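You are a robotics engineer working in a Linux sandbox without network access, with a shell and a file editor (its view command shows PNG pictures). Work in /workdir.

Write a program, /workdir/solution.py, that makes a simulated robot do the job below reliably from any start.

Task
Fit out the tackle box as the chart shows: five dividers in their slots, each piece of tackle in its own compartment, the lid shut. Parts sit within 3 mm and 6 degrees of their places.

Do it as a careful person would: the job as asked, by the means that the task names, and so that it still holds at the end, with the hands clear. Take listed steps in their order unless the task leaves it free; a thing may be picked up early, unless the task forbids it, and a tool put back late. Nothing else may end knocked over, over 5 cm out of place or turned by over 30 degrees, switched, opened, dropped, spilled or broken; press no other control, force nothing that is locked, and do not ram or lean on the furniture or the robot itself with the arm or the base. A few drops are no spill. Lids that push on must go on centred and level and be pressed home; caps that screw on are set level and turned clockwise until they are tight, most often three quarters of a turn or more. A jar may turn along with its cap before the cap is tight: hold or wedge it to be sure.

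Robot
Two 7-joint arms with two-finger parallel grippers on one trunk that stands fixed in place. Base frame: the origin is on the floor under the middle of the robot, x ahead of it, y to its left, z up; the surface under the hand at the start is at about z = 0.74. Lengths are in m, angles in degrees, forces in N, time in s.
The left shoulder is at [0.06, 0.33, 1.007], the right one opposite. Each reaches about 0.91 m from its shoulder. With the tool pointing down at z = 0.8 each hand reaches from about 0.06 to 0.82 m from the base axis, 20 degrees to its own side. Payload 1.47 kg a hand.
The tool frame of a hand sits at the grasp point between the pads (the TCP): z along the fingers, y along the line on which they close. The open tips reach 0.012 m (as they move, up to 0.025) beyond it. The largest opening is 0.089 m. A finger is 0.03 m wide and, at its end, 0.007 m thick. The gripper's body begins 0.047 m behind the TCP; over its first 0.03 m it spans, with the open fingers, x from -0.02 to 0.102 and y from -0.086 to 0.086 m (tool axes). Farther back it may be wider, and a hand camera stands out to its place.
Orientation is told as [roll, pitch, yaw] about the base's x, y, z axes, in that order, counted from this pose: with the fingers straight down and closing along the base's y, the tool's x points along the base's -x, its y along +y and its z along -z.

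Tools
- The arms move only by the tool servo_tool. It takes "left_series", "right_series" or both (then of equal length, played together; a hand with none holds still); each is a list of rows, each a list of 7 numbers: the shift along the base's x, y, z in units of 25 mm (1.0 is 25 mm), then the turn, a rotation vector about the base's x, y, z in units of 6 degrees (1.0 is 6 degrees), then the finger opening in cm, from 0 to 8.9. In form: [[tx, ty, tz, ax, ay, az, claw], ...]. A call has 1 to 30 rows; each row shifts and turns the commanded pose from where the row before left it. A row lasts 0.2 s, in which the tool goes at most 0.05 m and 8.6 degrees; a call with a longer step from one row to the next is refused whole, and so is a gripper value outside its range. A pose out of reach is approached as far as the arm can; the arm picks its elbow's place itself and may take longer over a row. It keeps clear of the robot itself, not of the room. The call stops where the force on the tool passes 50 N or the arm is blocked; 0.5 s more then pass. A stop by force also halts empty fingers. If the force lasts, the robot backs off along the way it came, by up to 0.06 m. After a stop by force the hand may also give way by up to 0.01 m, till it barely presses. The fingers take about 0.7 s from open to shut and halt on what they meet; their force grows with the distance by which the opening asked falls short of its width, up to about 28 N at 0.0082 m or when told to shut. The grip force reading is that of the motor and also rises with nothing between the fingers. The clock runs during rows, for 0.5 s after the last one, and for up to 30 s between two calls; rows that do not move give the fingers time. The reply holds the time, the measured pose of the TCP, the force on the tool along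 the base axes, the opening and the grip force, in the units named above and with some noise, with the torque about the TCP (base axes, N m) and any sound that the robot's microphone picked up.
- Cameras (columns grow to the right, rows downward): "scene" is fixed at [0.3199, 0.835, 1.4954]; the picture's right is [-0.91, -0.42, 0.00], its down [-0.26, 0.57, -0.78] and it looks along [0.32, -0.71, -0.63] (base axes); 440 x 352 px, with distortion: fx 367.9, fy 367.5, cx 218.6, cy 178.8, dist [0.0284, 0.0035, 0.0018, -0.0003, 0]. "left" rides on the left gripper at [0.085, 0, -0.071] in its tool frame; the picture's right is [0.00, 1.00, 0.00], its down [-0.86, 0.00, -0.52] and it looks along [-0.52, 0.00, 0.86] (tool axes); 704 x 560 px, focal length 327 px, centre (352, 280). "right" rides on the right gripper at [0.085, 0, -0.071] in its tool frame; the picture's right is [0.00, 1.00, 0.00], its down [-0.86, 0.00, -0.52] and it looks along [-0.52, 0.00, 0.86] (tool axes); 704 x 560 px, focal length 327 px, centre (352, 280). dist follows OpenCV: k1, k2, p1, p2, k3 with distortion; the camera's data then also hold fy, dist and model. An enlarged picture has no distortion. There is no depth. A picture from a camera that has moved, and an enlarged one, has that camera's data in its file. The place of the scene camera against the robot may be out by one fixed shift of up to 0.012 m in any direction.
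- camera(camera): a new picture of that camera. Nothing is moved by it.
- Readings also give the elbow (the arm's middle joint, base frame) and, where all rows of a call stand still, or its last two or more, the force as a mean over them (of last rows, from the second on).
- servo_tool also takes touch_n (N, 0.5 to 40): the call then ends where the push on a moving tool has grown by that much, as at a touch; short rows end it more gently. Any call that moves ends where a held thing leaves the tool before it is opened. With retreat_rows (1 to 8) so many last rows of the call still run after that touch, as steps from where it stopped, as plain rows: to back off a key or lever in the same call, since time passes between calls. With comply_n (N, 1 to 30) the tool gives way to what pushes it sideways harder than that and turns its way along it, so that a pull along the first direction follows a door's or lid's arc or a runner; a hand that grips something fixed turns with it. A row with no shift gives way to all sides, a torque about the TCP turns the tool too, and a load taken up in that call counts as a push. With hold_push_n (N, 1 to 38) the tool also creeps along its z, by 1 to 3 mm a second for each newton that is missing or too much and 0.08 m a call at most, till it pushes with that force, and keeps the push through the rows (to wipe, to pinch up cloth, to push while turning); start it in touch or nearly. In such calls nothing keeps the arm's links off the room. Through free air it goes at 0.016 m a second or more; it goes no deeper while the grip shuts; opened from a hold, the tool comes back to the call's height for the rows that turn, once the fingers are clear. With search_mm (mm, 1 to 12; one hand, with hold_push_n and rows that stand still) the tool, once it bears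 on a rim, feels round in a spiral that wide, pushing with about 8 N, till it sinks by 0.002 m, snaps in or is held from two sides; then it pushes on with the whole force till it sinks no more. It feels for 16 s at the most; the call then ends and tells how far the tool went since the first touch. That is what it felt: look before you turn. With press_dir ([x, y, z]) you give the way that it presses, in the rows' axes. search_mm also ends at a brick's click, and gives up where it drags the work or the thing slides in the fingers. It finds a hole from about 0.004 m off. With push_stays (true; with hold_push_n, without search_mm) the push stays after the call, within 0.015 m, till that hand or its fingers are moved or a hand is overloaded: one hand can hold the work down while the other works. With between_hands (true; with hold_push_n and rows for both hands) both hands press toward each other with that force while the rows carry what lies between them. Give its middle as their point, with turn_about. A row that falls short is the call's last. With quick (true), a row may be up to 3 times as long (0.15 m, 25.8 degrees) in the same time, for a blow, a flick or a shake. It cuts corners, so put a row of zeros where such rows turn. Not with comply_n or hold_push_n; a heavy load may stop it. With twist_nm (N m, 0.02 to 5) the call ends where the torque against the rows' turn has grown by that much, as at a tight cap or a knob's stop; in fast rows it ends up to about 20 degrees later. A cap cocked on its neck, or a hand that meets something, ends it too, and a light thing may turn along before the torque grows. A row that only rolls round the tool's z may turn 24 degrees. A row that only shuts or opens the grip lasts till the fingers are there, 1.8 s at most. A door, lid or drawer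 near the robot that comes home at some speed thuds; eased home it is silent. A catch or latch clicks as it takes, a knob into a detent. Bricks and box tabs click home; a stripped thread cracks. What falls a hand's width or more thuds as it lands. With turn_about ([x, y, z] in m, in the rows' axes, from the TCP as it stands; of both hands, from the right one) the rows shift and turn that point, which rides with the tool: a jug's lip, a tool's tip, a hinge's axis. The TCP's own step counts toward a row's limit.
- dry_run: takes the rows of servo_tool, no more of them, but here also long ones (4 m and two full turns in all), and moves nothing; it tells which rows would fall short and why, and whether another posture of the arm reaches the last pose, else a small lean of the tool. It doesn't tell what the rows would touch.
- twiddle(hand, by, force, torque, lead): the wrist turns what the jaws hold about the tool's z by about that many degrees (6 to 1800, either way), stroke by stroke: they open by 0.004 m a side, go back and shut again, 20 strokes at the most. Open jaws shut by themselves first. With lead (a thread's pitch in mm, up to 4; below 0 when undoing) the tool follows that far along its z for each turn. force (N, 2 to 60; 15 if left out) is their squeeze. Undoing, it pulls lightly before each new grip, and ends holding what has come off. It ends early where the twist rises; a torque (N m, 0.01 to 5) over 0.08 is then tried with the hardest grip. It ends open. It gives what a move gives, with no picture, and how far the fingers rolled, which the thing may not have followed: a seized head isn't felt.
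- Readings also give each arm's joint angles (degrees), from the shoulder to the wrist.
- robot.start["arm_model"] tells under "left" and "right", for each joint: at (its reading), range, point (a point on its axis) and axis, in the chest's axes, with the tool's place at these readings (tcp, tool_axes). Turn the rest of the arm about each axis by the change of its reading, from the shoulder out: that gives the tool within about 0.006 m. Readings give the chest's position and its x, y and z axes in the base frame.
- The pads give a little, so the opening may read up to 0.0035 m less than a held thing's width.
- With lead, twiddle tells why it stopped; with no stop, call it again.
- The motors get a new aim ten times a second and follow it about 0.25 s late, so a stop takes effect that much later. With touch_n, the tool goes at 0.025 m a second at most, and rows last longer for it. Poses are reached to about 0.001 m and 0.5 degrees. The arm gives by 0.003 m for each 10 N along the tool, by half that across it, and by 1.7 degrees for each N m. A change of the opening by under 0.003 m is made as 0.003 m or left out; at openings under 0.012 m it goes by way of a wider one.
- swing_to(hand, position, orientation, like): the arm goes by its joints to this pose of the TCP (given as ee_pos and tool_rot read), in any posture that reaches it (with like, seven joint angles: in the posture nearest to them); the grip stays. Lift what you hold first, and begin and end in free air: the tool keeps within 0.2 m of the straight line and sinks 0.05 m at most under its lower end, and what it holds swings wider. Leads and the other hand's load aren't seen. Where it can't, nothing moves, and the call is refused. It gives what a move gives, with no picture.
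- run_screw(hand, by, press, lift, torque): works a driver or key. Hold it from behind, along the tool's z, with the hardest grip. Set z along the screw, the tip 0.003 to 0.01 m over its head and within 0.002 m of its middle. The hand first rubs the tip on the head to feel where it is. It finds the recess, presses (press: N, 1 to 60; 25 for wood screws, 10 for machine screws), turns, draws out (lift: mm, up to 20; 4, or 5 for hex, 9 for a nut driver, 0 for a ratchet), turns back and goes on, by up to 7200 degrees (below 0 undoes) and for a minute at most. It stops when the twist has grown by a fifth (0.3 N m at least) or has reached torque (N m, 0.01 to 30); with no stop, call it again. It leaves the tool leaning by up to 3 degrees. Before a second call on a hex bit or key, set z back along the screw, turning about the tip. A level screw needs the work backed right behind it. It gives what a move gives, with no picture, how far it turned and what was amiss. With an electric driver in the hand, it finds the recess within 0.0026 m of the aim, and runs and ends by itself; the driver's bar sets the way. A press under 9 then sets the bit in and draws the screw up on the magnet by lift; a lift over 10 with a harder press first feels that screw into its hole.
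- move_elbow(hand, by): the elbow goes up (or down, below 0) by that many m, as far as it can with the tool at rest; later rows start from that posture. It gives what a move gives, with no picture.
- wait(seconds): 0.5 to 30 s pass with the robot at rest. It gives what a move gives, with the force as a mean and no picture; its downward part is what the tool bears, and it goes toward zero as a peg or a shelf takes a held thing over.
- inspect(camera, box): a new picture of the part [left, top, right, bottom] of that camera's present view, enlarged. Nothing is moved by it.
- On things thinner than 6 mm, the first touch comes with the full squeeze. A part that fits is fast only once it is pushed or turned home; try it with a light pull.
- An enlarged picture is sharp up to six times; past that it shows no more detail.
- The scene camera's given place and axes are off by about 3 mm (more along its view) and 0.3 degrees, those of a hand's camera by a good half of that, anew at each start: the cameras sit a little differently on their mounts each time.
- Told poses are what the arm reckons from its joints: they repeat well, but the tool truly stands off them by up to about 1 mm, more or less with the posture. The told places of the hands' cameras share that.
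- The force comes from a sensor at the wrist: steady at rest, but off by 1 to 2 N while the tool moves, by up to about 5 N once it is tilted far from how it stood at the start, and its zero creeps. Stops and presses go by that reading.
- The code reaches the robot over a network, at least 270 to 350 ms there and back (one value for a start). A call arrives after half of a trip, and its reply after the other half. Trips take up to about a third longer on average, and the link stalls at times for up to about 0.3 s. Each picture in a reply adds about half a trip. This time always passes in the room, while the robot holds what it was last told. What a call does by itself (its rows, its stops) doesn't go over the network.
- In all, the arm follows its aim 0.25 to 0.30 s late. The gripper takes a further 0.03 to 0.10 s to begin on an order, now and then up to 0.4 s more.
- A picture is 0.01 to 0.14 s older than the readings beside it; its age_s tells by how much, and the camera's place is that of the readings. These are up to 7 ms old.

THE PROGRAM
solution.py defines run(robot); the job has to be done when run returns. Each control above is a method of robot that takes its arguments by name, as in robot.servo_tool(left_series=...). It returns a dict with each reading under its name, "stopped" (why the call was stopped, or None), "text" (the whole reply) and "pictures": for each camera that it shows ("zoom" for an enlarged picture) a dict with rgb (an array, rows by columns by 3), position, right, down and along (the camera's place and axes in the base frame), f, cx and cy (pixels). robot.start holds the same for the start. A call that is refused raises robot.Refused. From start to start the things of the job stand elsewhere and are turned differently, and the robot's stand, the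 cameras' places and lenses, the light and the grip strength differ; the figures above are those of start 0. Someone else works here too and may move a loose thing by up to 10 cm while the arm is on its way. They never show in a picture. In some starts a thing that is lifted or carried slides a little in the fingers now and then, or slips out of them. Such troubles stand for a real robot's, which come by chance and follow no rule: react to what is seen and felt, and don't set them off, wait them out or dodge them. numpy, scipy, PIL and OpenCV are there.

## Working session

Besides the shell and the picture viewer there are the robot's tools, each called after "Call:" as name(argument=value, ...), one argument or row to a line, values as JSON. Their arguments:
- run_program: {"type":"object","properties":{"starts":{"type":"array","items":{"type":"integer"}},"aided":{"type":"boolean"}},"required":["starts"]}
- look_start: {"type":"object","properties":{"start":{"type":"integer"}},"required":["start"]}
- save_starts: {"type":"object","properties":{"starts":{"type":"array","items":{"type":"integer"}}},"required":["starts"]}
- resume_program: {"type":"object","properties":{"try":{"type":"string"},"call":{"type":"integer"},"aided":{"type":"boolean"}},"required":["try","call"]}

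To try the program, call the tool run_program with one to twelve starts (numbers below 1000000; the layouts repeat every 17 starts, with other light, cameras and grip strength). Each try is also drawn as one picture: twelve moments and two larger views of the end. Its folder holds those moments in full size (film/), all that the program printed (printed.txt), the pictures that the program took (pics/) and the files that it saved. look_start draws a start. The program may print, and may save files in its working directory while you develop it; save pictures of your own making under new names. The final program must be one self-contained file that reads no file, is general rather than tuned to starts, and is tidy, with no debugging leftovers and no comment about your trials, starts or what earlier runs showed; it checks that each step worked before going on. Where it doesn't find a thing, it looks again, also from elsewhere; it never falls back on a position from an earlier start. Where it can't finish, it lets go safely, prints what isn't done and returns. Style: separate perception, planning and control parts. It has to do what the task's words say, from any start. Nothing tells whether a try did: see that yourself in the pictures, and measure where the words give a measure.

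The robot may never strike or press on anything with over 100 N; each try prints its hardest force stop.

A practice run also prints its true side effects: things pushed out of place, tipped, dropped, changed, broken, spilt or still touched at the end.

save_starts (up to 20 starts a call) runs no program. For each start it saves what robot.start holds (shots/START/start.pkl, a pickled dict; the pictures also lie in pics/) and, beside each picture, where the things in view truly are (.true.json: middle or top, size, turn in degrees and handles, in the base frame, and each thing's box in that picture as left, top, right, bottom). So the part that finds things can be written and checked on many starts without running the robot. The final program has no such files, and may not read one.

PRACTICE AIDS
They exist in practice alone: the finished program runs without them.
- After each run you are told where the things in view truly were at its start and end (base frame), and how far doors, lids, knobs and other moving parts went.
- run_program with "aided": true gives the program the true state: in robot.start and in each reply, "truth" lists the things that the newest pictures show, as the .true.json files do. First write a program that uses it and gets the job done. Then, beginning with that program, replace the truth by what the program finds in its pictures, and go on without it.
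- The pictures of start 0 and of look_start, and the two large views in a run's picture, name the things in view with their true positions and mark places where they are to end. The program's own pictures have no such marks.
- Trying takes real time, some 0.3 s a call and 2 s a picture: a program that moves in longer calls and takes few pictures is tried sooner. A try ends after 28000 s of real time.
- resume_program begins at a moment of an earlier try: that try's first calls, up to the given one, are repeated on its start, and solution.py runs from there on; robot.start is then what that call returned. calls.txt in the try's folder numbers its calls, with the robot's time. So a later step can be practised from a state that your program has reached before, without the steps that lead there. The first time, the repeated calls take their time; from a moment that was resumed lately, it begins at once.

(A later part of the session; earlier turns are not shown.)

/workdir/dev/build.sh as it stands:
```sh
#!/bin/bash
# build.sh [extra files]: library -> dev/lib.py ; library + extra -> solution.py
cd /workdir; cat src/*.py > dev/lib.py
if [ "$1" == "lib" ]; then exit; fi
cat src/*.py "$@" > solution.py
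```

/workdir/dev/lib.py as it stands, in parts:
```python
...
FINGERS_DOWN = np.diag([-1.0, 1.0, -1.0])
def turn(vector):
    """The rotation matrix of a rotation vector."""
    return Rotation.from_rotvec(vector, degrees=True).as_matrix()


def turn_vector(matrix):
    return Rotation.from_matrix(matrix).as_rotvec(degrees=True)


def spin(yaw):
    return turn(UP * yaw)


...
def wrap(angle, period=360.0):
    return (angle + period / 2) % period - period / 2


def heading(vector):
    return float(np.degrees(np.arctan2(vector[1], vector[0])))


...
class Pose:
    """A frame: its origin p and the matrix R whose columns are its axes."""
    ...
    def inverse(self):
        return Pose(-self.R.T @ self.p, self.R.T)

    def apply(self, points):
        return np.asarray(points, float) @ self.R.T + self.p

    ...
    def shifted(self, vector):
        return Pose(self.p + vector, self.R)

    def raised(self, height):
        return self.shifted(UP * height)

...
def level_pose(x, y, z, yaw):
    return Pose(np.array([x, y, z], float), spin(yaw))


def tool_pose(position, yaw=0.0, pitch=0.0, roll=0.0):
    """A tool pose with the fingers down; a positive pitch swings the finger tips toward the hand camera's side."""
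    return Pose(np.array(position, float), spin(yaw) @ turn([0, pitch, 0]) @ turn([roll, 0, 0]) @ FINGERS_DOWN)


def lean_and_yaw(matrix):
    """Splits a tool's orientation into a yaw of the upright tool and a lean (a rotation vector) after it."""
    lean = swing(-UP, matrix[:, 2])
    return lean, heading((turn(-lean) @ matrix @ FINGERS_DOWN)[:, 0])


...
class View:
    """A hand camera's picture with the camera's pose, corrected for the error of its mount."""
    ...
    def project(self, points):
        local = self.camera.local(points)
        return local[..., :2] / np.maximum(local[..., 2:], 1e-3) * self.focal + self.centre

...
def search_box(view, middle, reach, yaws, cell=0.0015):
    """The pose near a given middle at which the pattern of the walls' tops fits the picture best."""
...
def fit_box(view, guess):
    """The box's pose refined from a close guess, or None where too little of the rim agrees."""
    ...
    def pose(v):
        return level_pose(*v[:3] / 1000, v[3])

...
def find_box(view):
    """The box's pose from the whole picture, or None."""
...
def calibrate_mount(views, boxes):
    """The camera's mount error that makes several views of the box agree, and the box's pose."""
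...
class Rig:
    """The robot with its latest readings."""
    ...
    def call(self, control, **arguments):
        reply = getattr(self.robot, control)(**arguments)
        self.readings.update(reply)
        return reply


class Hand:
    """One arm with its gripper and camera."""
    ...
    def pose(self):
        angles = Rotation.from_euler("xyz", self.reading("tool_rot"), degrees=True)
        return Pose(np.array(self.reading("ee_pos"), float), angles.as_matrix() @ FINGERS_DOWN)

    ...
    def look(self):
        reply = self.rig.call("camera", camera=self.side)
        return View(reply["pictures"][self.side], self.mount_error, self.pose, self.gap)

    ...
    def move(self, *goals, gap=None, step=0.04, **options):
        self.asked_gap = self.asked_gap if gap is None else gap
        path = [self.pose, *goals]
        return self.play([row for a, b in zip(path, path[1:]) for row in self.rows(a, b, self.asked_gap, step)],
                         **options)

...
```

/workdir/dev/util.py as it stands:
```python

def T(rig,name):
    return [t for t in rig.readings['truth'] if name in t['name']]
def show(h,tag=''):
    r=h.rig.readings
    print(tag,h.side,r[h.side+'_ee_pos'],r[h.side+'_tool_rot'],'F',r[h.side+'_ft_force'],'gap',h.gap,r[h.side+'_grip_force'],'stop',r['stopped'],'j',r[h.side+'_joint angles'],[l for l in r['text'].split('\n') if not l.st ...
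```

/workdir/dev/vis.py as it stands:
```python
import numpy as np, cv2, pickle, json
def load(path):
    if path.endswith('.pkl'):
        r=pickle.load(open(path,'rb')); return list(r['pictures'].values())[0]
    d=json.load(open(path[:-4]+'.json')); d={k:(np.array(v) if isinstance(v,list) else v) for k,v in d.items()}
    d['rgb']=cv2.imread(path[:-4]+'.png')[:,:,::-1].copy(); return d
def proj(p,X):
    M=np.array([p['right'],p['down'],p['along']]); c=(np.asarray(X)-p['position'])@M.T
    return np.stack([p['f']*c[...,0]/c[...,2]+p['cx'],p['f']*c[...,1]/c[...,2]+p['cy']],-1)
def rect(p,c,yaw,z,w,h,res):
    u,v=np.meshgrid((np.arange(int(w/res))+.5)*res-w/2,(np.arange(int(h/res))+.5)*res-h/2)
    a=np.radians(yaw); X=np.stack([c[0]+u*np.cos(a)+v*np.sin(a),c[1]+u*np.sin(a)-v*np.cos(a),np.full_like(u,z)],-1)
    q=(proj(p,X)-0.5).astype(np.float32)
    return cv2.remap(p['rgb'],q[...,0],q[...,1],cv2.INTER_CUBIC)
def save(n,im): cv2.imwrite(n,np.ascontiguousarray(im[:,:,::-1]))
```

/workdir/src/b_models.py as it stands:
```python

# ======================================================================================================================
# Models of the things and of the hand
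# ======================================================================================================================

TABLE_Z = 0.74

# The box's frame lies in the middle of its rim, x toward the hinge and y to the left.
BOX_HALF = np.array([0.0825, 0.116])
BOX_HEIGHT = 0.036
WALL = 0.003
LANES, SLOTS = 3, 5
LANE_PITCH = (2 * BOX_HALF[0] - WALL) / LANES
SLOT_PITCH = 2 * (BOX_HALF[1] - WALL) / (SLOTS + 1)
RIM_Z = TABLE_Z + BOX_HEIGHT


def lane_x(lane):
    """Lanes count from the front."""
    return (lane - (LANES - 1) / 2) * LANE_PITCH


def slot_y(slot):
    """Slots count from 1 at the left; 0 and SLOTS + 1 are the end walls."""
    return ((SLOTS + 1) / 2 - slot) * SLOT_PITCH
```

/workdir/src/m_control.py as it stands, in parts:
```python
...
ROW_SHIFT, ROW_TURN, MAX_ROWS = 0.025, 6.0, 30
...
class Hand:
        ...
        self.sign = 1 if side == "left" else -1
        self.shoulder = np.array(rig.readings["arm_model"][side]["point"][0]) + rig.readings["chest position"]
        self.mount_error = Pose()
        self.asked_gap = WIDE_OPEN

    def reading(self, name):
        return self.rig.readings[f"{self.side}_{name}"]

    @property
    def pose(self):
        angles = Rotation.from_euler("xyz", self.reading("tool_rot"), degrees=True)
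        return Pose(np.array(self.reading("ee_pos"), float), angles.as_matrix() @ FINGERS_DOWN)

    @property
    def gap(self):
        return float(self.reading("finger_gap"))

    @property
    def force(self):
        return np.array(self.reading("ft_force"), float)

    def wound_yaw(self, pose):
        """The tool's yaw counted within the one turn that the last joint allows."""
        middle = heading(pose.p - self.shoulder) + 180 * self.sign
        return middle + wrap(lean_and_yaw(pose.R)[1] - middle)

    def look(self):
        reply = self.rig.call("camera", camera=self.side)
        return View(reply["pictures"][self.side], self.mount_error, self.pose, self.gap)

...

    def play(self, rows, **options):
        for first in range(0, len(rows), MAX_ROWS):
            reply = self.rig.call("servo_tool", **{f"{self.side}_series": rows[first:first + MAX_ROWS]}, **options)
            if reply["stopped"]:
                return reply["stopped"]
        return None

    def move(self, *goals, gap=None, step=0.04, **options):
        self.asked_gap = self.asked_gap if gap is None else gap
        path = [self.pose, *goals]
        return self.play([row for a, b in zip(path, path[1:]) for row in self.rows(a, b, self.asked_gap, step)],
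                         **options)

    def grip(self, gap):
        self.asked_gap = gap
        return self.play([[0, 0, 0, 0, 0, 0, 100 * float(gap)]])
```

Call:
run_program(
  starts=[5],
  aided=true,
)

```text
start 5: the program ran to its end; ended at 100 s after 50 calls; force stops 0; side effects: none; picture: runs/004_start5/film.png
truly, at the start (base frame, m): tackle box middle [0.492, 0.032, 0.758], turned -88.0 degrees; yellow divider middle [0.441, 0.376, 0.767], turned -65.0 degrees; yellow divider middle [0.457, 0.339, 0.767], turned -65.0 degrees; yellow divider middle [0.474, 0.303, 0.767], turned -65.0 degrees; yellow divider middle [0.49, 0.267, 0.767], turned -65.0 degrees; yellow divider middle [0.507, 0.23, 0.767], turned -65.0 degrees; green minnow lure middle [0.367, -0.247, 0.76], turned 93.0 degrees; pink pencil lure middle [0.44, -0.185, 0.76], turned -90.0 degrees; orange crank lure middle [0.43, -0.304, 0.76], turned -90.0 degrees; red popper lure middle [0.345, -0.351, 0.758], turned -6.0 degrees; bell sinker middle [0.483, -0.305, 0.763], turned -90.0 degrees; purple bead tub middle [0.516, -0.396, 0.751], turned 0.0 degrees; white float middle [0.554, -0.316, 0.76], turned 60.0 degrees; blue leader spool middle [0.353, -0.074, 0.748], turned -169.0 degrees; tackle box lid middle [0.627, 0.037, 0.847], turned to 125.0 degrees (shut 0.0, open 125.0); tackle board middle [0.465, -0.235, 0.75], turned -90.0 degrees
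truly, at the end (base frame, m): tackle box middle [0.422, 0.02, 0.767], turned -88.0 degrees; yellow divider middle [0.441, 0.376, 0.767], turned -65.0 degrees; yellow divider middle [0.457, 0.339, 0.767], turned -65.0 degrees; yellow divider middle [0.474, 0.303, 0.767], turned -65.0 degrees; yellow divider middle [0.49, 0.267, 0.767], turned -65.0 degrees; yellow divider middle [0.507, 0.23, 0.767], turned -65.0 degrees; green minnow lure middle [0.367, -0.247, 0.76], turned 93.0 degrees; pink pencil lure middle [0.44, -0.185, 0.76], turned -90.0 degrees; orange crank lure middle [0.43, -0.304, 0.76], turned -90.0 degrees; red popper lure middle [0.345, -0.351, 0.758], turned -6.0 degrees; bell sinker middle [0.483, -0.305, 0.763], turned -90.0 degrees; purple bead tub middle [0.516, -0.396, 0.751], turned 0.0 degrees; white float middle [0.554, -0.316, 0.76], turned 60.0 degrees; blue leader spool middle [0.348, -0.074, 0.748], turned -169.0 degrees; tackle box lid middle [0.566, 0.024, 0.84], turned to 125.0 degrees (shut 0.0, open 125.0); tackle board middle [0.465, -0.235, 0.75], turned -90.0 degrees
truly, parts that move: tackle box lid turns from 0 (shut) to 125 (open) degrees: 125 at the start, 125 to 125 on the way, 125 at the end
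ed in row 4 (left hand): the force on the tool changed by as much as was asked; the commanded pose now lies on the row's line, as far along as the tool got j [25.1, 56.7, 2.4, 34.5, -2.2, 88.4, -151.4] ["stopped in row 4 (left hand): the force on the tool changed by as much as was asked; the commanded pose now lies on the row's line, as far along as the tool got"]
115 left [0.6487, 0.0247, 0.9284] [0.0, 0.2, 1.7] F [0.4, 0.0, 2.1] gap 0.0 22.1 stop None j [25.4, 42.6, 3.3, 62.2, -2.2, 75.4, -149.8] []
[{'name': 'tackle box lid', 'centre': [0.573, 0.024, 0.837], 'handles': [[0.634, 0.025, 0.899]], 'moves': 'turns', 'axis': [-0.03, 1.0, 0.0], 'pivot': [0.512, 0.022, 0.776], 'now': 125.0, 'shut_open': [0.0, 125.0]}]
105 left [0.6263, 0.0239, 0.9388] [0.0, 0.2, 1.7] F [0.0, 0.2, 0.0] gap 0.0 22.5 stop None j [25.9, 37.0, 3.8, 69.7, -2.3, 73.5, -148.7] []
[{'name': 'tackle box lid', 'centre': [0.566, 0.024, 0.84], 'handles': [[0.624, 0.026, 0.905]], 'moves': 'turns', 'axis': [-0.03, 1.0, 0.0], 'pivot': [0.508, 0.022, 0.777], 'now': 125.0, 'shut_open': [0.0, 125.0]}]
95 left [0.6004, 0.0241, 0.9477] [0.3, -0.2, 2.3] F [0.1, 0.1, 0.2] gap 0.0 23.1 stop None j [26.7, 31.0, 4.1, 77.8, -2.7, 71.3, -146.6] []
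[{'name': 'tackle box lid', 'centre': [0.566, 0.024, 0.84], 'handles': [[0.624, 0.026, 0.905]], 'moves': 'turns', 'axis': [-0.03, 1.0, 0.0], 'pivot': [0.508, 0.022, 0.777], 'now': 125.0, 'shut_open': [0.0, 125.0]}]
85 left [0.5746, 0.0225, 0.9502] [0.0, 0.1, 1.8] F [0.1, -0.1, -0.1] gap 0.0 23.1 stop None j [27.0, 26.2, 5.0, 84.8, -2.3, 69.2, -146.0] []
[{'name': 'tackle box lid', 'centre': [0.566, 0.024, 0.84], 'handles': [[0.624, 0.026, 0.905]], 'moves': 'turns', 'axis': [-0.03, 1.0, 0.0], 'pivot': [0.508, 0.022, 0.777], 'now': 125.0, 'shut_open': [0.0, 125.0]}]
75 left [0.5485, 0.0216, 0.9486] [0.0, 0.0, 2.4] F [0.0, 0.0, 0.3] gap 0.0 22.7 stop None j [27.6, 21.7, 5.6, 91.8, -2.2, 66.6, -144.0] []
[{'name': 'tackle box lid', 'centre': [0.566, 0.024, 0.84], 'handles': [[0.624, 0.026, 0.905]], 'moves': 'turns', 'axis': [-0.03, 1.0, 0.0], 'pivot': [0.508, 0.022, 0.777], 'now': 125.0, 'shut_open': [0.0, 125.0]}]
60 left [0.5104, 0.0205, 0.9365] [0.0, 0.0, 1.9] F [-0.4, -0.1, 0.3] gap 0.0 22.7 stop None j [28.4, 16.1, 6.8, 101.8, -2.1, 62.3, -142.2] []
[{'name': 'tackle box lid', 'centre': [0.566, 0.024, 0.84], 'handles': [[0.624, 0.026, 0.905]], 'moves': 'turns', 'axis': [-0.03, 1.0, 0.0], 'pivot': [0.508, 0.022, 0.777], 'now': 125.0, 'shut_open': [0.0, 125.0]}]
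```

```bash
cd /workdir; head -n -13 runs/004_start5/printed.txt | cut -c1-900 | sed 's/; the commanded pose now lies[^"]*//g' | cut -c1-700; ls runs/004_start5/pics | grep png | tr '\n' ' '
```

```text
 left [0.4847, 0.0289, 0.9433] [0.0, 0.0, 0.1] F [0.2, 0.1, 0.7] gap 0.0888 0.1 stop None j [30.1, 10.9, 5.6, 107.6, -1.2, 61.6, -143.8] []
 left [0.4846, 0.0297, 0.9412] [0.1, 9.9, 59.9] F [0.2, 0.0, -0.1] gap 0.0888 0.0 stop None j [29.5, 10.7, 2.0, 108.6, 10.9, 61.0, -94.0] []
 left [0.4845, 0.0292, 0.9422] [0.1, -0.1, 130.1] F [-0.1, 0.2, 0.4] gap 0.0888 0.0 stop None j [37.5, 10.9, -2.3, 107.6, 0.6, 61.6, -15.0] []
[ 9.52711925e-04  4.70473457e-05 -3.98047387e-03] [0.02229166 0.05749961 0.29762971] [0.49206026 0.03115313 0.776     ] 1.919311198118841
 left [0.4823, 0.0295, 0.8761] [0.0, 0.1, 1.8] F [0.2, -0.2, 0.3] gap 0.0888 0.0 stop None j [27.6, 15.2, 8.3, 113.6, -2.7, 51.5, -140.9] []
zero rows left [0.4827, 0.0299, 0.8762] [0.0, 0.1, 2.0] F [0.1, -0.1, 0.1] gap 0.0196 0.0 stop None j [27.5, 15.2, 8.3, 113.5, -2.6, 51.5, -140.8] []
zero rows left [0.4827, 0.0299, 0.8762] [0.0, 0.1, 2.0] F [0.0, -0.2, 0.2] gap 0.0196 0.1 stop None j [27.5, 15.2, 8.3, 113.5, -2.6, 51.5, -140.8] []
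zero rows left [0.4827, 0.0299, 0.8762] [0.0, 0.1, 2.0] F [-0.3, 0.1, 0.3] gap 0.0196 0.1 stop None j [27.5, 15.2, 8.3, 113.5, -2.6, 51.5, -140.8] []
{'stopped': None, 'text': 'left hand would fall short: row 1, 2, 3 (row 1: the arm is stretched; short by 0.164 m and 0.0 degrees; another posture of the arm reaches the last pose)', 'left hand would fall short': 'row 1, 2, 3 (row 1: the arm is stretched; short by 0.164 m and 0.0 degrees; another posture of the arm reaches the last pose)', 'truth': [{'name': 'tackle box', 'centre': [0.492, 0.032, 0.758], 'size': [0.232, 0.165, 0.036], 'yaw': -88.0, 'tilt': 0, 'foot_top_z': [0.74, 0.776]}, {'name': 'yellow divider', 'centre': [0.441, 0.376, 0.767], 'size': [0.003, 0.05, 0.031], 'yaw': -65.0, 'tilt': 0, 'foot_top_z': [0.752, 0.783]}, {'name': 'yellow divider', 'centre': [0.457, 0.339, 0.767], 
{'stopped': None, 'text': 'every row is in reach', 'every row is in reach': '', 'truth': [{'name': 'tackle box', 'centre': [0.492, 0.032, 0.758], 'size': [0.232, 0.165, 0.036], 'yaw': -88.0, 'tilt': 0, 'foot_top_z': [0.74, 0.776]}, {'name': 'yellow divider', 'centre': [0.441, 0.376, 0.767], 'size': [0.003, 0.05, 0.031], 'yaw': -65.0, 'tilt': 0, 'foot_top_z': [0.752, 0.783]}, {'name': 'yellow divider', 'centre': [0.457, 0.339, 0.767], 'size': [0.003, 0.05, 0.031], 'yaw': -65.0, 'tilt': 0, 'foot_top_z': [0.752, 0.783]}, {'name': 'yellow divider', 'centre': [0.474, 0.303, 0.767], 'size': [0.003, 0.05, 0.031], 'yaw': -65.0, 'tilt': 0, 'foot_top_z': [0.752, 0.783]}, {'name': 'yellow divider', 'ce
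[0.4922218  0.03154245 0.77603329] 1.9100756103637873
in left [0.4941, -0.043, 0.7925] [0.0, 0.2, 1.6] F [0.1, 0.0, 0.4] gap 0.0196 0.0 stop None j [34.1, 32.3, 7.4, 103.0, -5.4, 45.1, -134.3] []
pushed left [0.4955, -0.0674, 0.7933] [-0.2, 0.0, 1.9] F [-0.4, 0.1, 0.5] gap 0.0196 0.0 stop None j [35.8, 35.0, 7.7, 98.4, -5.8, 46.9, -132.1] []
depth 0.008 tcp [-2.14699705e-05 -9.89967442e-02  1.72667125e-02] box moved [-7.53929245e-04 -9.72906887e-03 -1.26284735e-05] 0.5736598049430481 thick 0.013929465531327987
in left [0.4891, 0.0967, 0.7851] [0.1, -0.4, 2.5] F [0.4, -0.2, 0.4] gap 0.0196 0.1 stop None j [22.3, 19.9, 6.4, 124.5, -4.3, 35.4, -145.8] []
pushed left [0.4876, 0.1216, 0.7849] [0.2, 0.3, 2.5] F [0.0, -0.3, 0.3] gap 0.0196 0.1 stop None j [19.8, 18.4, 6.2, 126.9, -3.5, 35.3, -149.0] []
depth 0.016 tcp [0.00013655 0.09989426 0.00887934] box moved [-0.0006045   0.01014967  0.00022728] -0.5678663044423482 thick 0.013452471790709412
in left [0.4931, -0.0431, 0.7792] [-0.2, 0.0, 2.1] F [-0.1, 0.0, 0.1] gap 0.0196 0.0 stop None j [32.8, 33.7, 8.8, 103.5, -6.9, 43.3, -132.7] []
pushed left [0.4946, -0.0669, 0.7797] [0.2, 0.0, 1.9] F [0.4, 0.6, -0.2] gap 0.0196 0.1 stop None j [34.7, 36.5, 8.9, 98.5, -7.6, 45.7, -130.8] []
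depth 0.022 tcp [ 0.00054571 -0.09888112  0.00345207] box moved [-1.41760508e-03 -1.07020050e-02 -7.76195085e-05] 0.27450803588844996 thick 0.015012487401065245
in left [0.4872, 0.0956, 0.7752] [0.2, 0.0, 1.9] F [0.0, -0.3, 0.2] gap 0.0196 0.1 stop None j [22.6, 21.3, 6.2, 124.5, -4.2, 34.5, -146.3] []
pushed left [0.4864, 0.12, 0.7749] [-0.2, -0.3, 2.4] F [0.5, -0.9, 0.2] gap 0.0196 0.1 stop None j [20.1, 19.4, 6.0, 127.8, -3.6, 32.7, -148.8] []
depth 0.027 tcp [ 0.00049013  0.09888933 -0.00127032] box moved [-0.00039588  0.0090761  -0.00017349] -0.5961153246822752 thick 0.013382408780374503
in left [0.491, -0.0442, 0.7712] [0.0, 0.3, 1.7] F [0.0, -0.1, 0.2] gap 0.0196 0.1 stop None j [33.8, 34.5, 8.0, 103.5, -6.4, 42.6, -133.2] []
pushed left [0.492, -0.0689, 0.7694] [0.2, -0.1, 1.2] F [0.8, 1.1, 1.0] gap 0.0196 0.1 stop None j [35.8, 37.4, 8.0, 98.8, -7.4, 44.3, -131.2] []
depth 0.031 tcp [ 0.00029389 -0.09916509 -0.00659683] box moved [-0.00104757 -0.01052743  0.00024167] 0.3885025290871591 thick 0.014555281963187592
 left [0.6829, 0.0267, 0.9632] [0.0, -0.1, 2.1] F [0.2, -0.2, 0.0] gap 0.0 22.3 stop None j [25.0, 61.9, 4.7, 22.4, -4.3, 95.6, -151.1] []
000_left.png 000_right.png 000_scene.png 003_left.png 006_left.png 008_left.png 016_left.png 021_left.png 027_left.png 033_left.png 039_left.png 045_left.png 048_left.png 051_left.png 053_scene.png 055_scene.png 057_scene.png 059_scene.png 061_scene.png 063_scene.png 
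```

View /workdir/runs/004_start5/film.png

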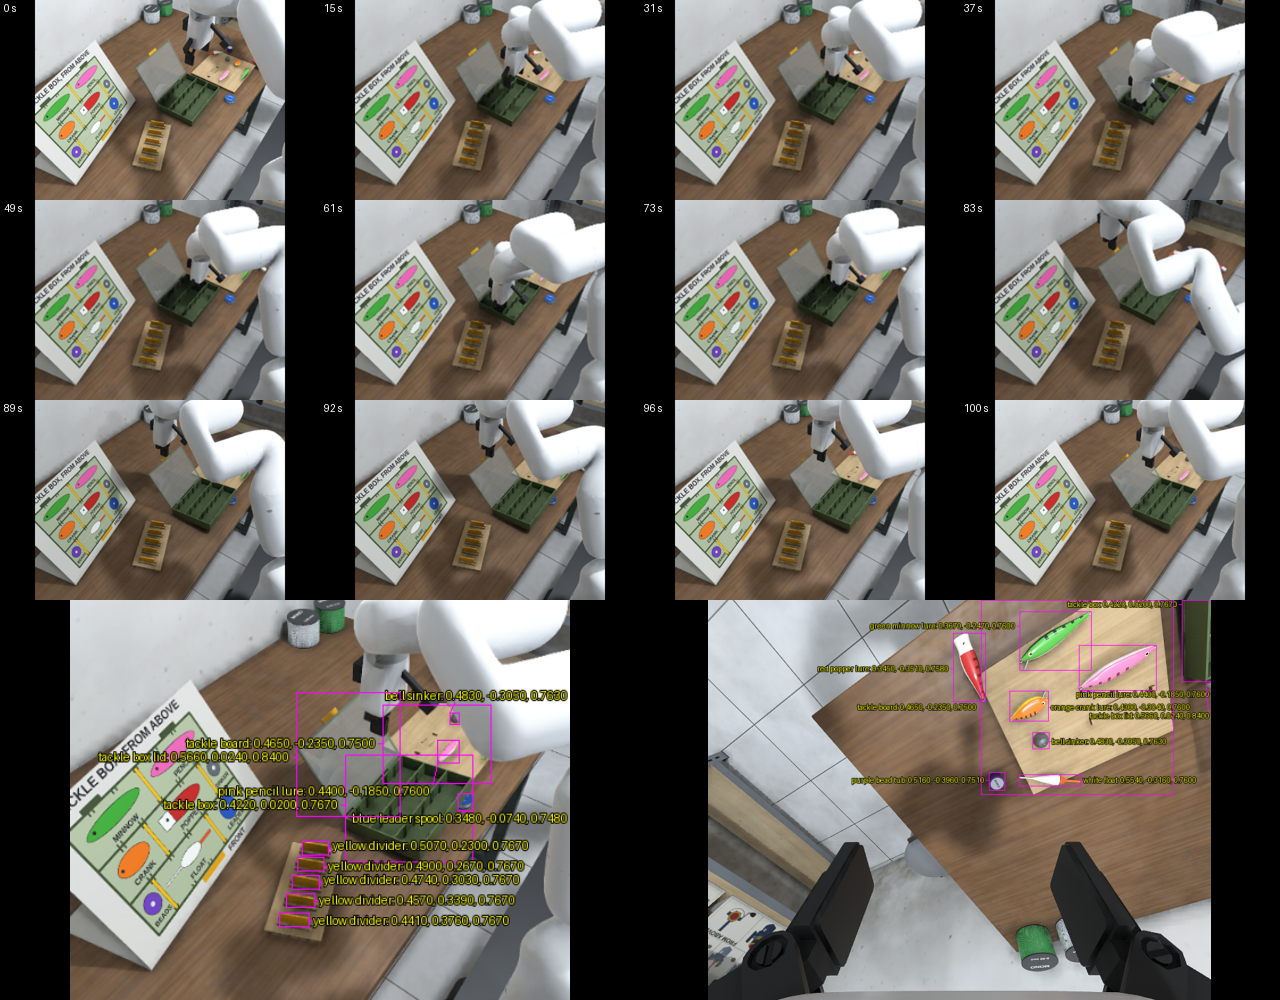

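```bash
cd /workdir; cat > dev/e2.py <<'E'
def run(robot):
    rig=Rig(robot); L=Hand(rig,'left'); R=Hand(rig,'right')
    L.move(tool_pose([.40,0.0,1.0],90),gap=0.03); show(L)
    # right camera looks along +y at the left hand
    goal=Pose(np.array([.40,-0.17,1.10]),turn([0,0,0])@spin(-270)@turn([0,-50,0])@FINGERS_DOWN)
    print(robot.swing_to(hand='right',position=goal.p.tolist(),orientation=Rotation.from_matrix(goal.R@FINGERS_DOWN).as_euler('xyz',degrees=True).tolist())['text'])
    rig.call('wait',seconds=0.5)
    import pickle
    for i,(yaw,g) in enumerate(((90,0.03),(90,0.06),(180,0.03))):
        L.move(tool_pose([.40,0.0,1.0],yaw),gap=g); show(L)
        v=R.look(); c=v.project(L.pose.p+[0,0,.03]); print(c)
        r=robot.inspect(camera='right',box=[int(c[0]-130),int(c[1]-105),int(c[0]+130),int(c[1]+105)])
        pickle.dump((r['pictures']['zoom'],L.pose.p,L.pose.R,L.gap),open(f'g{i}.pkl','wb'))
E
dev/build.sh dev/util.py dev/e2.py
```

```text
(no output)
```

Call:
run_program(
  starts=[2],
  aided=true,
)

```text
start 2: the program ran to its end; ended at 19 s after 12 calls; force stops 0; side effects: none; picture: runs/005_start2/film.png
truly, at the start (base frame, m): tackle box middle [0.518, 0.013, 0.758], turned -85.0 degrees; yellow divider middle [0.523, 0.347, 0.767], turned -101.0 degrees; yellow divider middle [0.515, 0.308, 0.767], turned -101.0 degrees; yellow divider middle [0.508, 0.269, 0.767], turned -101.0 degrees; yellow divider middle [0.5, 0.23, 0.767], turned -101.0 degrees; yellow divider middle [0.492, 0.19, 0.767], turned -101.0 degrees; green minnow lure middle [0.434, -0.44, 0.748], turned 11.0 degrees; pink pencil lure middle [0.49, -0.235, 0.76], turned -90.0 degrees; orange crank lure middle [0.48, -0.354, 0.76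], turned -90.0 degrees; red popper lure middle [0.379, -0.087, 0.748], turned -86.0 degrees; bell sinker middle [0.533, -0.355, 0.763], turned -90.0 degrees; purple bead tub middle [0.43, -0.183, 0.763], turned -149.0 degrees; white float middle [0.671, -0.182, 0.748], turned 26.0 degrees; blue leader spool middle [0.598, -0.442, 0.748], turned -54.0 degrees; tackle box lid middle [0.652, 0.025, 0.847], turned to 125.0 degrees (shut 0.0, open 125.0); divider board middle [0.508, 0.269, 0.75], turned -101.0 degrees
truly, at the end (base frame, m): tackle box middle [0.518, 0.013, 0.758], turned -85.0 degrees; yellow divider middle [0.523, 0.347, 0.767], turned -101.0 degrees; yellow divider middle [0.515, 0.308, 0.767], turned -101.0 degrees; yellow divider middle [0.508, 0.269, 0.767], turned -101.0 degrees; yellow divider middle [0.5, 0.23, 0.767], turned -101.0 degrees; yellow divider middle [0.492, 0.19, 0.767], turned -101.0 degrees; green minnow lure middle [0.434, -0.44, 0.748], turned 11.0 degrees; pink pencil lure middle [0.49, -0.235, 0.76], turned -90.0 degrees; red popper lure middle [0.379, -0.087, 0.748], turned -86.0 degrees; bell sinker middle [0.533, -0.355, 0.763], turned -90.0 degrees; purple bead tub middle [0.43, -0.183, 0.763], turned -149.0 degrees; white float middle [0.671, -0.182, 0.748], turned 26.0 degrees; blue leader spool middle [0.598, -0.442, 0.748], turned -54.0 degrees; tackle box lid middle [0.652, 0.025, 0.847], turned to 125.0 degrees (shut 0.0, open 125.0); divider board middle [0.508, 0.269, 0.75], turned -101.0 degrees; tackle board middle [0.515, -0.285, 0.75], turned -90.0 degrees
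truly, parts that move: tackle box lid turns from 0 (shut) to 125 (open) degrees: 125 at the start, 125 to 125 on the way, 125 at the end
 left [0.4, -0.0002, 0.9992] [-0.1, -0.1, 90.1] F [0.1, -0.1, -0.1] gap 0.0295 0.1 stop None j [43.3, -0.2, 1.0, 111.8, -0.1, 68.5, -45.6] []
t: 8.3
left_ee_pos: [0.4001, 0.0001, 0.9992]
left_tool_rot: [-0.1, 0.0, 90.0]
left_ft_force: [0.1, -0.1, 0.1]
left_ft_torque: [0.03, 0.01, 0.0]
left_finger_gap: 0.0295
left_grip_force: 0.1
left_joint angles: [43.2, -0.3, 0.9, 111.9, -0.1, 68.4, -45.8]
left_elbow: [0.0959, 0.2952, 1.3]
right_ee_pos: [0.3995, -0.1705, 1.1005]
right_tool_rot: [-0.1, -49.9, 90.0]
right_ft_force: [-0.1, 0.2, 0.2]
right_ft_torque: [-0.05, -0.02, -0.02]
right_finger_gap: 0.0888
right_grip_force: 0.1
right_joint angles: [-18.5, -27.2, 11.4, 131.8, 54.4, 87.5, 72.3]
right_elbow: [-0.02, -0.292, 1.291]
chest position: [0.0001, 0.0001, 1.0071]
chest axes: [[1.0, 0.0, 0.0], [0.0, 1.0, 0.0], [0.0, 0.0, 1.0]]
 left [0.4002, 0.0, 1.0004] [-0.1, 0.0, 90.0] F [-0.1, -0.2, 0.1] gap 0.0295 0.0 stop None j [43.2, -0.4, 0.9, 111.8, -0.1, 68.5, -45.8] []
[351.82830382 271.94714279]
 left [0.4002, 0.0, 1.0003] [-0.1, 0.0, 90.0] F [0.1, -0.2, 0.1] gap 0.0595 0.1 stop None j [43.2, -0.4, 0.9, 111.8, -0.1, 68.5, -45.8] []
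[351.82862365 271.83347575]
 left [0.4001, 0.0002, 1.0006] [0.4, 0.2, 179.9] F [-0.1, 0.0, 0.1] gap 0.0295 0.0 stop None j [41.5, -0.7, 2.5, 112.2, 0.2, 68.1, 43.9] []
[351.94268241 272.21536527]
```

```bash
cd /workdir; python3 - <<'E'
import sys; sys.path.insert(0,'dev')
from vis import *
ims=[]
for i in range(3):
    p,tp,R,g=pickle.load(open(f'runs/005_start2/g{i}.pkl','rb'))
    res=0.0004
    u,v=np.meshgrid(np.arange(-0.11,0.11,res),np.arange(0.14,-0.04,-res))
    X=np.stack([tp[0]+u,tp[1]+0*u-(0.010 if i<2 else 0.015),tp[2]+v],-1)
    q=(proj(p,X)-.5).astype(np.float32)
    im=cv2.remap(p['rgb'],q[...,0],q[...,1],cv2.INTER_CUBIC); im=(255*(im/255)**0.6).astype(np.uint8)
    for a in range(-110,111,10):
        for b in range(-40,141,10):
            cv2.circle(im,(int((a/1000+.11)/res),int((0.14-b/1000)/res)),2 if a==0 or b==0 else 1,(255,0,0),-1)
    ims.append(im)
save('dev/a.png',np.hstack(ims))
E
```

```text
(no output)
```

View /workdir/dev/a.png

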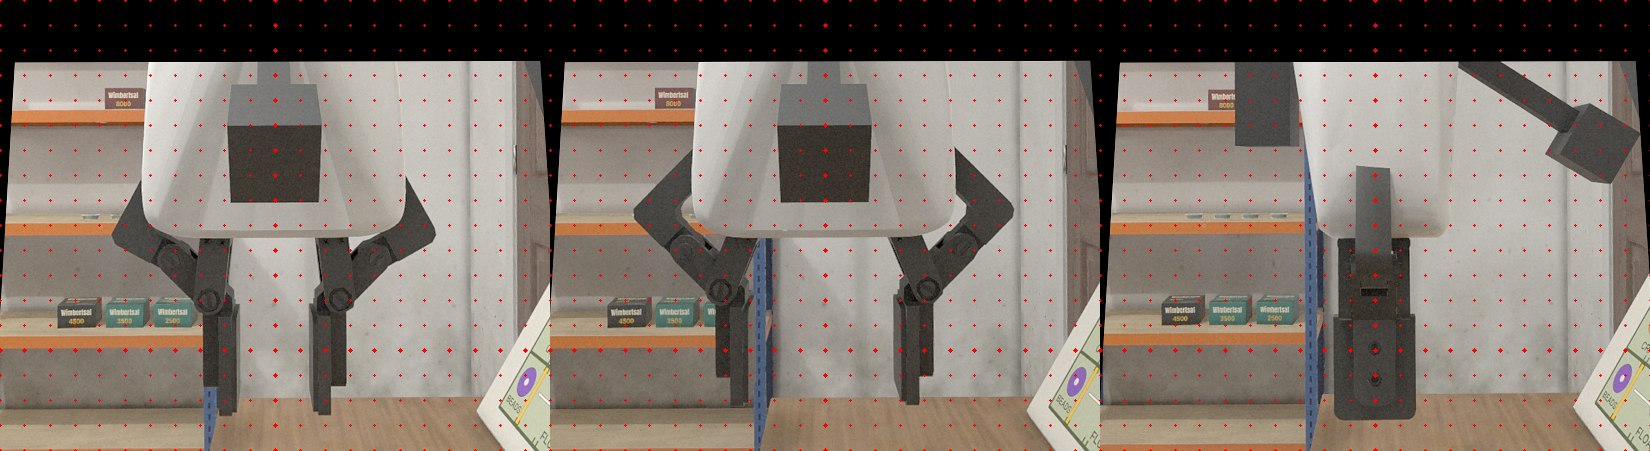

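```bash
cd /workdir; python3 - <<'E'
import re
s=open('src/m_control.py').read()
a=s.index('    def wound_yaw'); b=s.index('    def look')
s=s[:a]+'''    @property
    def wound_yaw(self):
        """The tool's yaw, counted on through full turns as the last joint counts it."""
        expected = heading(self.pose.p - self.reading("elbow")) + self.sign * (180 + self.reading("joint angles")[6])
        return expected + wrap(lean_and_yaw(self.pose.R)[1] - expected)

'''+s[b:]
a=s.index('    def look'); b=s.index('    def play')
s=s[:a]+'''    def look(self, at=None, zoom=1.0):
        """A new picture; with a zoom, of the part of the view round a point."""
        if at is None:
            picture = self.rig.call("camera", camera=self.side)["pictures"][self.side]
        else:
            whole = self.rig.robot.start["pictures"][self.side]
            size = np.array(whole["rgb"].shape[1::-1])
            local = (self.pose @ CAMERA).local(at)
            corner = np.clip(local[:2] / local[2] * whole["f"] + size / 2 - size / zoom / 2, 0, size - size / zoom)
            box = [int(value) for value in (*corner, *(corner + size / zoom))]
            picture = self.rig.call("inspect", camera=self.side, box=box)["pictures"]["zoom"]
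        return View(picture, self.mount_error, self.pose, self.gap)

    def rows(self, goals, gap, step, turn_step=8.0):
        """Rows for straight moves through the goals, which turn the way round that the last joint allows."""
        rows, start, yaw_0 = [], self.pose, self.wound_yaw
        for goal in goals:
            lean_0, (lean_1, yaw_1) = lean_and_yaw(start.R)[0], lean_and_yaw(goal.R)
            yaw_1 = yaw_0 + wrap(yaw_1 - yaw_0)
            middle = heading(goal.p - self.shoulder) + 180 * self.sign
            if abs(yaw_1 - middle) > 225 or (abs(yaw_1 - middle) > 180 and abs(yaw_1 - yaw_0) > 100):
                yaw_1 = middle + wrap(yaw_1 - middle)
            angle = np.hypot(np.linalg.norm(lean_1 - lean_0), yaw_1 - yaw_0) + 0.1 * abs(yaw_1 - yaw_0)
            count = int(np.ceil(max(np.linalg.norm(goal.p - start.p) / step, angle / turn_step, 1)))
            turns = [turn(lean_0 + t * (lean_1 - lean_0)) @ spin(yaw_0 + t * (yaw_1 - yaw_0))
                     for t in np.linspace(0, 1, count + 1)]
            shift = (goal.p - start.p) / count / ROW_SHIFT
            rows += [[*map(float, shift), *map(float, turn_vector(b @ a.T) / ROW_TURN), 100 * float(gap)]
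                     for a, b in zip(turns, turns[1:])]
            start, yaw_0 = goal, yaw_1
        return rows

'''+s[b:]
s=s.replace('''        path = [self.pose, *goals]
        return self.play([row for a, b in zip(path, path[1:]) for row in self.rows(a, b, self.asked_gap, step)],
                         **options)
''','''        return self.play(self.rows(goals, self.asked_gap, step), **options)
''')
open('src/m_control.py','w').write(s)
s=open('src/b_models.py').read()
s+='''
CAMERA = Pose(np.array([0.085, 0.0, -0.071]), turn([0, -31.1, 0]) @ spin(90))


def tip_reach(gap):
    """How far the finger tips stand out beyond the TCP; they swing on links."""
    return float(np.sqrt(0.055 ** 2 - (gap / 2 - 0.009) ** 2)) - 0.0299

'''
open('src/b_models.py','w').write(s)
E
cat > dev/util.py <<'E'

import pickle
def T(rig,name):
    return [t for t in rig.readings['truth'] if name in t['name']]
def show(h,tag=''):
    r=h.rig.readings
    print(tag,h.side[0],r[h.side+'_ee_pos'],r[h.side+'_tool_rot'],'F',r[h.side+'_ft_force'],'gap',h.gap,r[h.side+'_grip_force'],'j7',r[h.side+'_joint angles'][6],[l[:90] for l in r['text'].split('\n') if not l.startswith(('left','right','chest','t:'))] or '')
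def calib(H,box):
    views=[]
    for yaw,pitch in ((0,0),(60,10),(130,0)):
        H.move(tool_pose(box.apply([-0.04,0.04*H.sign,0.17]),yaw*H.sign,pitch))
        views.append(H.look())
    H.mount_error,box=calibrate_mount(views,[fit_box(v,search_box(v,box.p,0.015,[box.yaw])) for v in views])
    print('cal',H.mount_error.p.round(4),turn_vector(H.mount_error.R).round(2),box.p.round(4),round(box.yaw,2))
    return box
def keep(name,v,**k):
    pickle.dump(dict(pic=dict(rgb=(v.rgb*255).round().astype(np.uint8),position=v.camera.p,right=v.camera.R[:,0],down=v.camera.R[:,1],along=v.camera.R[:,2],f=v.focal,cx=v.centre[0]+.5,cy=v.centre[1]+.5),tool=(v.tool.p,v.tool.R),gap=v.gap,**k),open(name+'.pkl','wb'))
E
cat > dev/e3.py <<'E'
def run(robot):
    rig=Rig(robot); L=Hand(rig,'left'); R=Hand(rig,'right')
    print(CAMERA.R.T.round(2))
    D=T(rig,'yellow divider')
    box=find_box(View(robot.start['pictures']['left']))
    R.move(tool_pose([.4,-.4,1.05],-30))
    box=calib(L,box)
    L.move(tool_pose([.45,.28,0.95],10)); keep('survey',L.look())
    box=calib(R,box)
    R.move(tool_pose([.45,-.35,1.0],-200))
    for k,(lane,slot,pitch) in enumerate(((1,2,0),(2,3,-15))):
        d=D[k]; c=np.array(d['centre']); yaw=d['yaw']+90
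        g=tool_pose(c,yaw,pitch); g=g.shifted(-g.R[:,2]*(tip_reach(0.003)-0.002))
        L.move(g.raised(0.1),gap=0.025); L.move(g.raised(0.04)); keep(f'hover{k}',L.look(),truth=d)
        L.move(g,step=0.01,touch_n=5); show(L,'down')
        L.grip(0); show(L,'grip')
        hold=L.pose.inverse()@level_pose(*c,yaw)
        L.move(L.pose.raised(0.06),step=0.015); show(L,'up')
        tgt=box@level_pose(lane_x(lane),slot_y(slot),-0.033+0.0155,0)@hold.inverse()
        L.move(tgt.raised(0.08),tgt.raised(0.037)); show(L,'over')
        for i in range(3):
            L.move(tgt.raised(0.037)); show(L,'fix'); print('  err',(1000*(L.pose.p-tgt.raised(0.037).p)).round(1))
        R.move(tool_pose(box.apply([lane_x(lane),slot_y(slot)-0.2,0.11]),box.yaw+90)); show(R)
        keep(f'heldL{k}',L.look(),truth=T(rig,'yellow divider')); keep(f'heldR{k}',R.look(box.apply([lane_x(lane),slot_y(slot),0.0]),2.0),other=(L.pose.p,L.pose.R,L.gap))
        L.move(tgt.raised(-0.003),step=0.004,touch_n=6); show(L,'insert'); print('  err',(1000*(L.pose.p-tgt.p)).round(1))
        L.grip(0.013); L.move(L.pose.raised(0.06),step=0.02); keep(f'after{k}',L.look()); print(T(rig,'yellow divider'),T(rig,'tackle box')[0])
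    L.move(tool_pose([.4,.3,1.0],10))
    def lidp(a,r,off=0):
        a=np.radians(a); return box.apply([0.0845-r*np.cos(a)+off*np.sin(a),-0.08,0.001+r*np.sin(a)+off*np.cos(a)])
    R.move(tool_pose(box.apply([0.1,-0.25,0.17]),box.yaw+90)); keep('lidside',R.look(lidp(125,0.1),1.5))
    R.move(tool_pose(lidp(125,0.15,0.035)+[0,0,0.07],box.yaw-90),gap=0.0); show(R)
    R.move(tool_pose(lidp(125,0.15,0.035)+[0,0,0.024],box.yaw-90),step=0.01,touch_n=3); show(R)
    for a in (115,105,95,85,75,60,45,30,15,5):
        R.move(tool_pose(lidp(a,0.145,0.012)+[0,0,0.024],box.yaw-90,0),step=0.01,touch_n=8); show(R,a); rig.call('camera',camera='scene');print([t['now'] for t in T(rig,'lid')],T(rig,'tackle box')[0]['centre'])
    R.move(tool_pose(lidp(0,0.145,-0.004)+[0,0,0.024],box.yaw-90,0),step=0.003,touch_n=20); show(R,'press');rig.call('camera',camera='scene');print(T(rig,'lid'))
    R.move(R.pose.raised(0.1)); R.move(tool_pose(box.apply([-0.05,0,0.12]),box.yaw),gap=0.088); keep('shut',R.look());print(T(rig,'lid'))
E
dev/build.sh dev/util.py dev/e3.py
```

```text
(no output)
```

Call:
run_program(
  starts=[10],
  aided=true,
)

```text
start 10: the program ran to its end; ended at 130 s after 80 calls; force stops 0; side effects: none; picture: runs/006_start10/film.png
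truly, at the start (base frame, m): tackle box middle [0.481, -0.006, 0.758], turned -93.0 degrees; yellow divider middle [0.467, 0.344, 0.767], turned -96.0 degrees; yellow divider middle [0.463, 0.304, 0.767], turned -96.0 degrees; yellow divider middle [0.459, 0.264, 0.767], turned -96.0 degrees; yellow divider middle [0.455, 0.225, 0.767], turned -96.0 degrees; yellow divider middle [0.451, 0.185, 0.767], turned -96.0 degrees; green minnow lure middle [0.293, -0.26, 0.748], turned 103.0 degrees; pink pencil lure middle [0.44, -0.235, 0.76], turned -90.0 degrees; orange crank lure middle [0.43, -0.354, 0.76], turned -90.0 degrees; red popper lure middle [0.438, -0.441, 0.748], turned -60.0 degrees; bell sinker middle [0.483, -0.355, 0.763], turned -90.0 degrees; purple bead tub middle [0.592, -0.297, 0.751], turned -78.0 degrees; white float middle [0.615, -0.413, 0.748], turned 64.0 degrees; blue leader spool middle [0.598, -0.178, 0.748], turned 121.0 degrees; tackle box lid middle [0.615, -0.014, 0.847], turned to 125.0 degrees (shut 0.0, open 125.0); tackle board middle [0.465, -0.285, 0.75], turned -90.0 degrees
truly, at the end (base frame, m): tackle box middle [0.48, -0.005, 0.758], turned -93.0 degrees; yellow divider middle [0.481, 0.032, 0.759], turned -93.0 degrees; yellow divider middle [0.534, -0.008, 0.759], turned -94.0 degrees; yellow divider middle [0.459, 0.264, 0.767], turned -96.0 degrees; yellow divider middle [0.455, 0.225, 0.767], turned -96.0 degrees; yellow divider middle [0.451, 0.185, 0.767], turned -96.0 degrees; green minnow lure middle [0.293, -0.26, 0.748], turned 103.0 degrees; pink pencil lure middle [0.44, -0.235, 0.76], turned -90.0 degrees; orange crank lure middle [0.43, -0.354, 0.76], turned -90.0 degrees; red popper lure middle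 [0.438, -0.441, 0.748], turned -60.0 degrees; bell sinker middle [0.483, -0.355, 0.763], turned -90.0 degrees; purple bead tub middle [0.592, -0.297, 0.751], turned -78.0 degrees; white float middle [0.615, -0.413, 0.748], turned 64.0 degrees; blue leader spool middle [0.598, -0.178, 0.748], turned 121.0 degrees; tackle box lid middle [0.478, -0.005, 0.778], turned to -0.0 degrees (shut 0.0, open 125.0); divider board middle [0.459, 0.264, 0.75], turned -96.0 degrees
truly, parts that move: tackle box lid turns from 0 (shut) to 125 (open) degrees: 125 at the start, -0 to 125 on the way, -0 at the end
{'name': 'yellow divider', 'centre': [0.459, 0.264, 0.767], 'size': [0.003, 0.05, 0.031], 'yaw': -96.0, 'tilt': 0, 'foot_top_z': [0.752, 0.783]}, {'name': 'yellow divider', 'centre': [0.455, 0.225, 0.767], 'size': [0.003, 0.05, 0.031], 'yaw': -96.0, 'tilt': 0, 'foot_top_z': [0.752, 0.783]}, {'name': 'yellow divider', 'centre': [0.451, 0.185, 0.767], 'size': [0.003, 0.05, 0.031], 'yaw': -96.0, 'tilt': 0, 'foot_top_z': [0.752, 0.783]}] {'name': 'tackle box', 'centre': [0.479, -0.006, 0.758], 'size': [0.232, 0.165, 0.036], 'yaw': -93.0, 'tilt': 0, 'foot_top_z': [0.74, 0.776]}
 r [0.6751, -0.096, 0.9509] [-0.1, -0.3, -93.2] F [0.3, -0.1, -0.2] gap 0.0 23.3 j7 -66.5 
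 r [0.6743, -0.0967, 0.9038] [0.1, 0.1, -93.3] F [0.3, 0.3, -0.3] gap 0.0 23.1 j7 -66.5 
115 r [0.631, -0.0948, 0.9272] [0.2, 0.1, -93.3] F [0.2, 0.0, 0.1] gap 0.0 22.5 j7 -64.7 
[110.0] [0.479, -0.006, 0.758]
105 r [0.6091, -0.0934, 0.9382] [-0.4, 0.0, -93.3] F [0.3, 0.2, 0.0] gap 0.0 22.8 j7 -63.8 
[102.1] [0.479, -0.006, 0.758]
95 r [0.5847, -0.092, 0.9448] [0.1, -0.2, -93.3] F [-0.2, 0.1, -0.3] gap 0.0 22.8 j7 -62.3 
[93.6] [0.479, -0.006, 0.758]
85 r [0.5589, -0.0899, 0.9459] [-0.2, 0.1, -93.3] F [0.2, 0.3, 0.0] gap 0.0 22.4 j7 -61.1 
[84.2] [0.479, -0.006, 0.758]
75 r [0.5341, -0.0892, 0.9448] [-0.2, 0.1, -93.3] F [0.4, 0.0, 0.0] gap 0.0 23.1 j7 -59.8 
[-0.0] [0.479, -0.006, 0.758]
60 r [0.4972, -0.0869, 0.9315] [0.2, -0.2, -93.3] F [0.2, 0.0, -0.2] gap 0.0 22.3 j7 -57.2 
[-0.0] [0.479, -0.006, 0.758]
45 r [0.4653, -0.0848, 0.9123] [0.4, 0.2, -93.3] F [0.1, -0.3, -0.2] gap 0.0 23.2 j7 -55.2 
[-0.0] [0.479, -0.006, 0.758]
30 r [0.4405, -0.0839, 0.8846] [-0.3, 0.1, -93.3] F [0.1, 0.3, -0.1] gap 0.0 22.6 j7 -53.8 
[-0.0] [0.479, -0.006, 0.758]
15 r [0.4228, -0.0821, 0.8499] [-0.1, -0.1, -93.6] F [0.2, 0.3, 0.0] gap 0.0 22.1 j7 -51.7 
[-0.0] [0.479, -0.006, 0.758]
5 r [0.4163, -0.0824, 0.8252] [-0.1, -0.1, -93.6] F [0.2, 0.1, -0.3] gap 0.0 22.8 j7 -51.0 
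[-0.0] [0.479, -0.006, 0.758]
press r [0.4166, -0.0823, 0.8032] [0.3, 0.0, -93.2] F [-2.2, -2.7, 12.5] gap 0.0 22.0 j7 -50.7 
[{'name': 'tackle box lid', 'centre': [0.478, -0.005, 0.778], 'handles': [[0.391, 0.0, 0.779]], 'moves': 'turns', 'axis': [0.06, 1.0, 0.0], 'pivot': [0.564, -0.01, 0.777], 'now': -0.0, 'shut_open': [0.0, 125.0]}]
[{'name': 'tackle box lid', 'centre': [0.478, -0.005, 0.778], 'handles': [[0.391, 0.0, 0.779]], 'moves': 'turns', 'axis': [0.06, 1.0, 0.0], 'pivot': [0.564, -0.01, 0.777], 'now': -0.0, 'shut_open': [0.0, 125.0]}]
```

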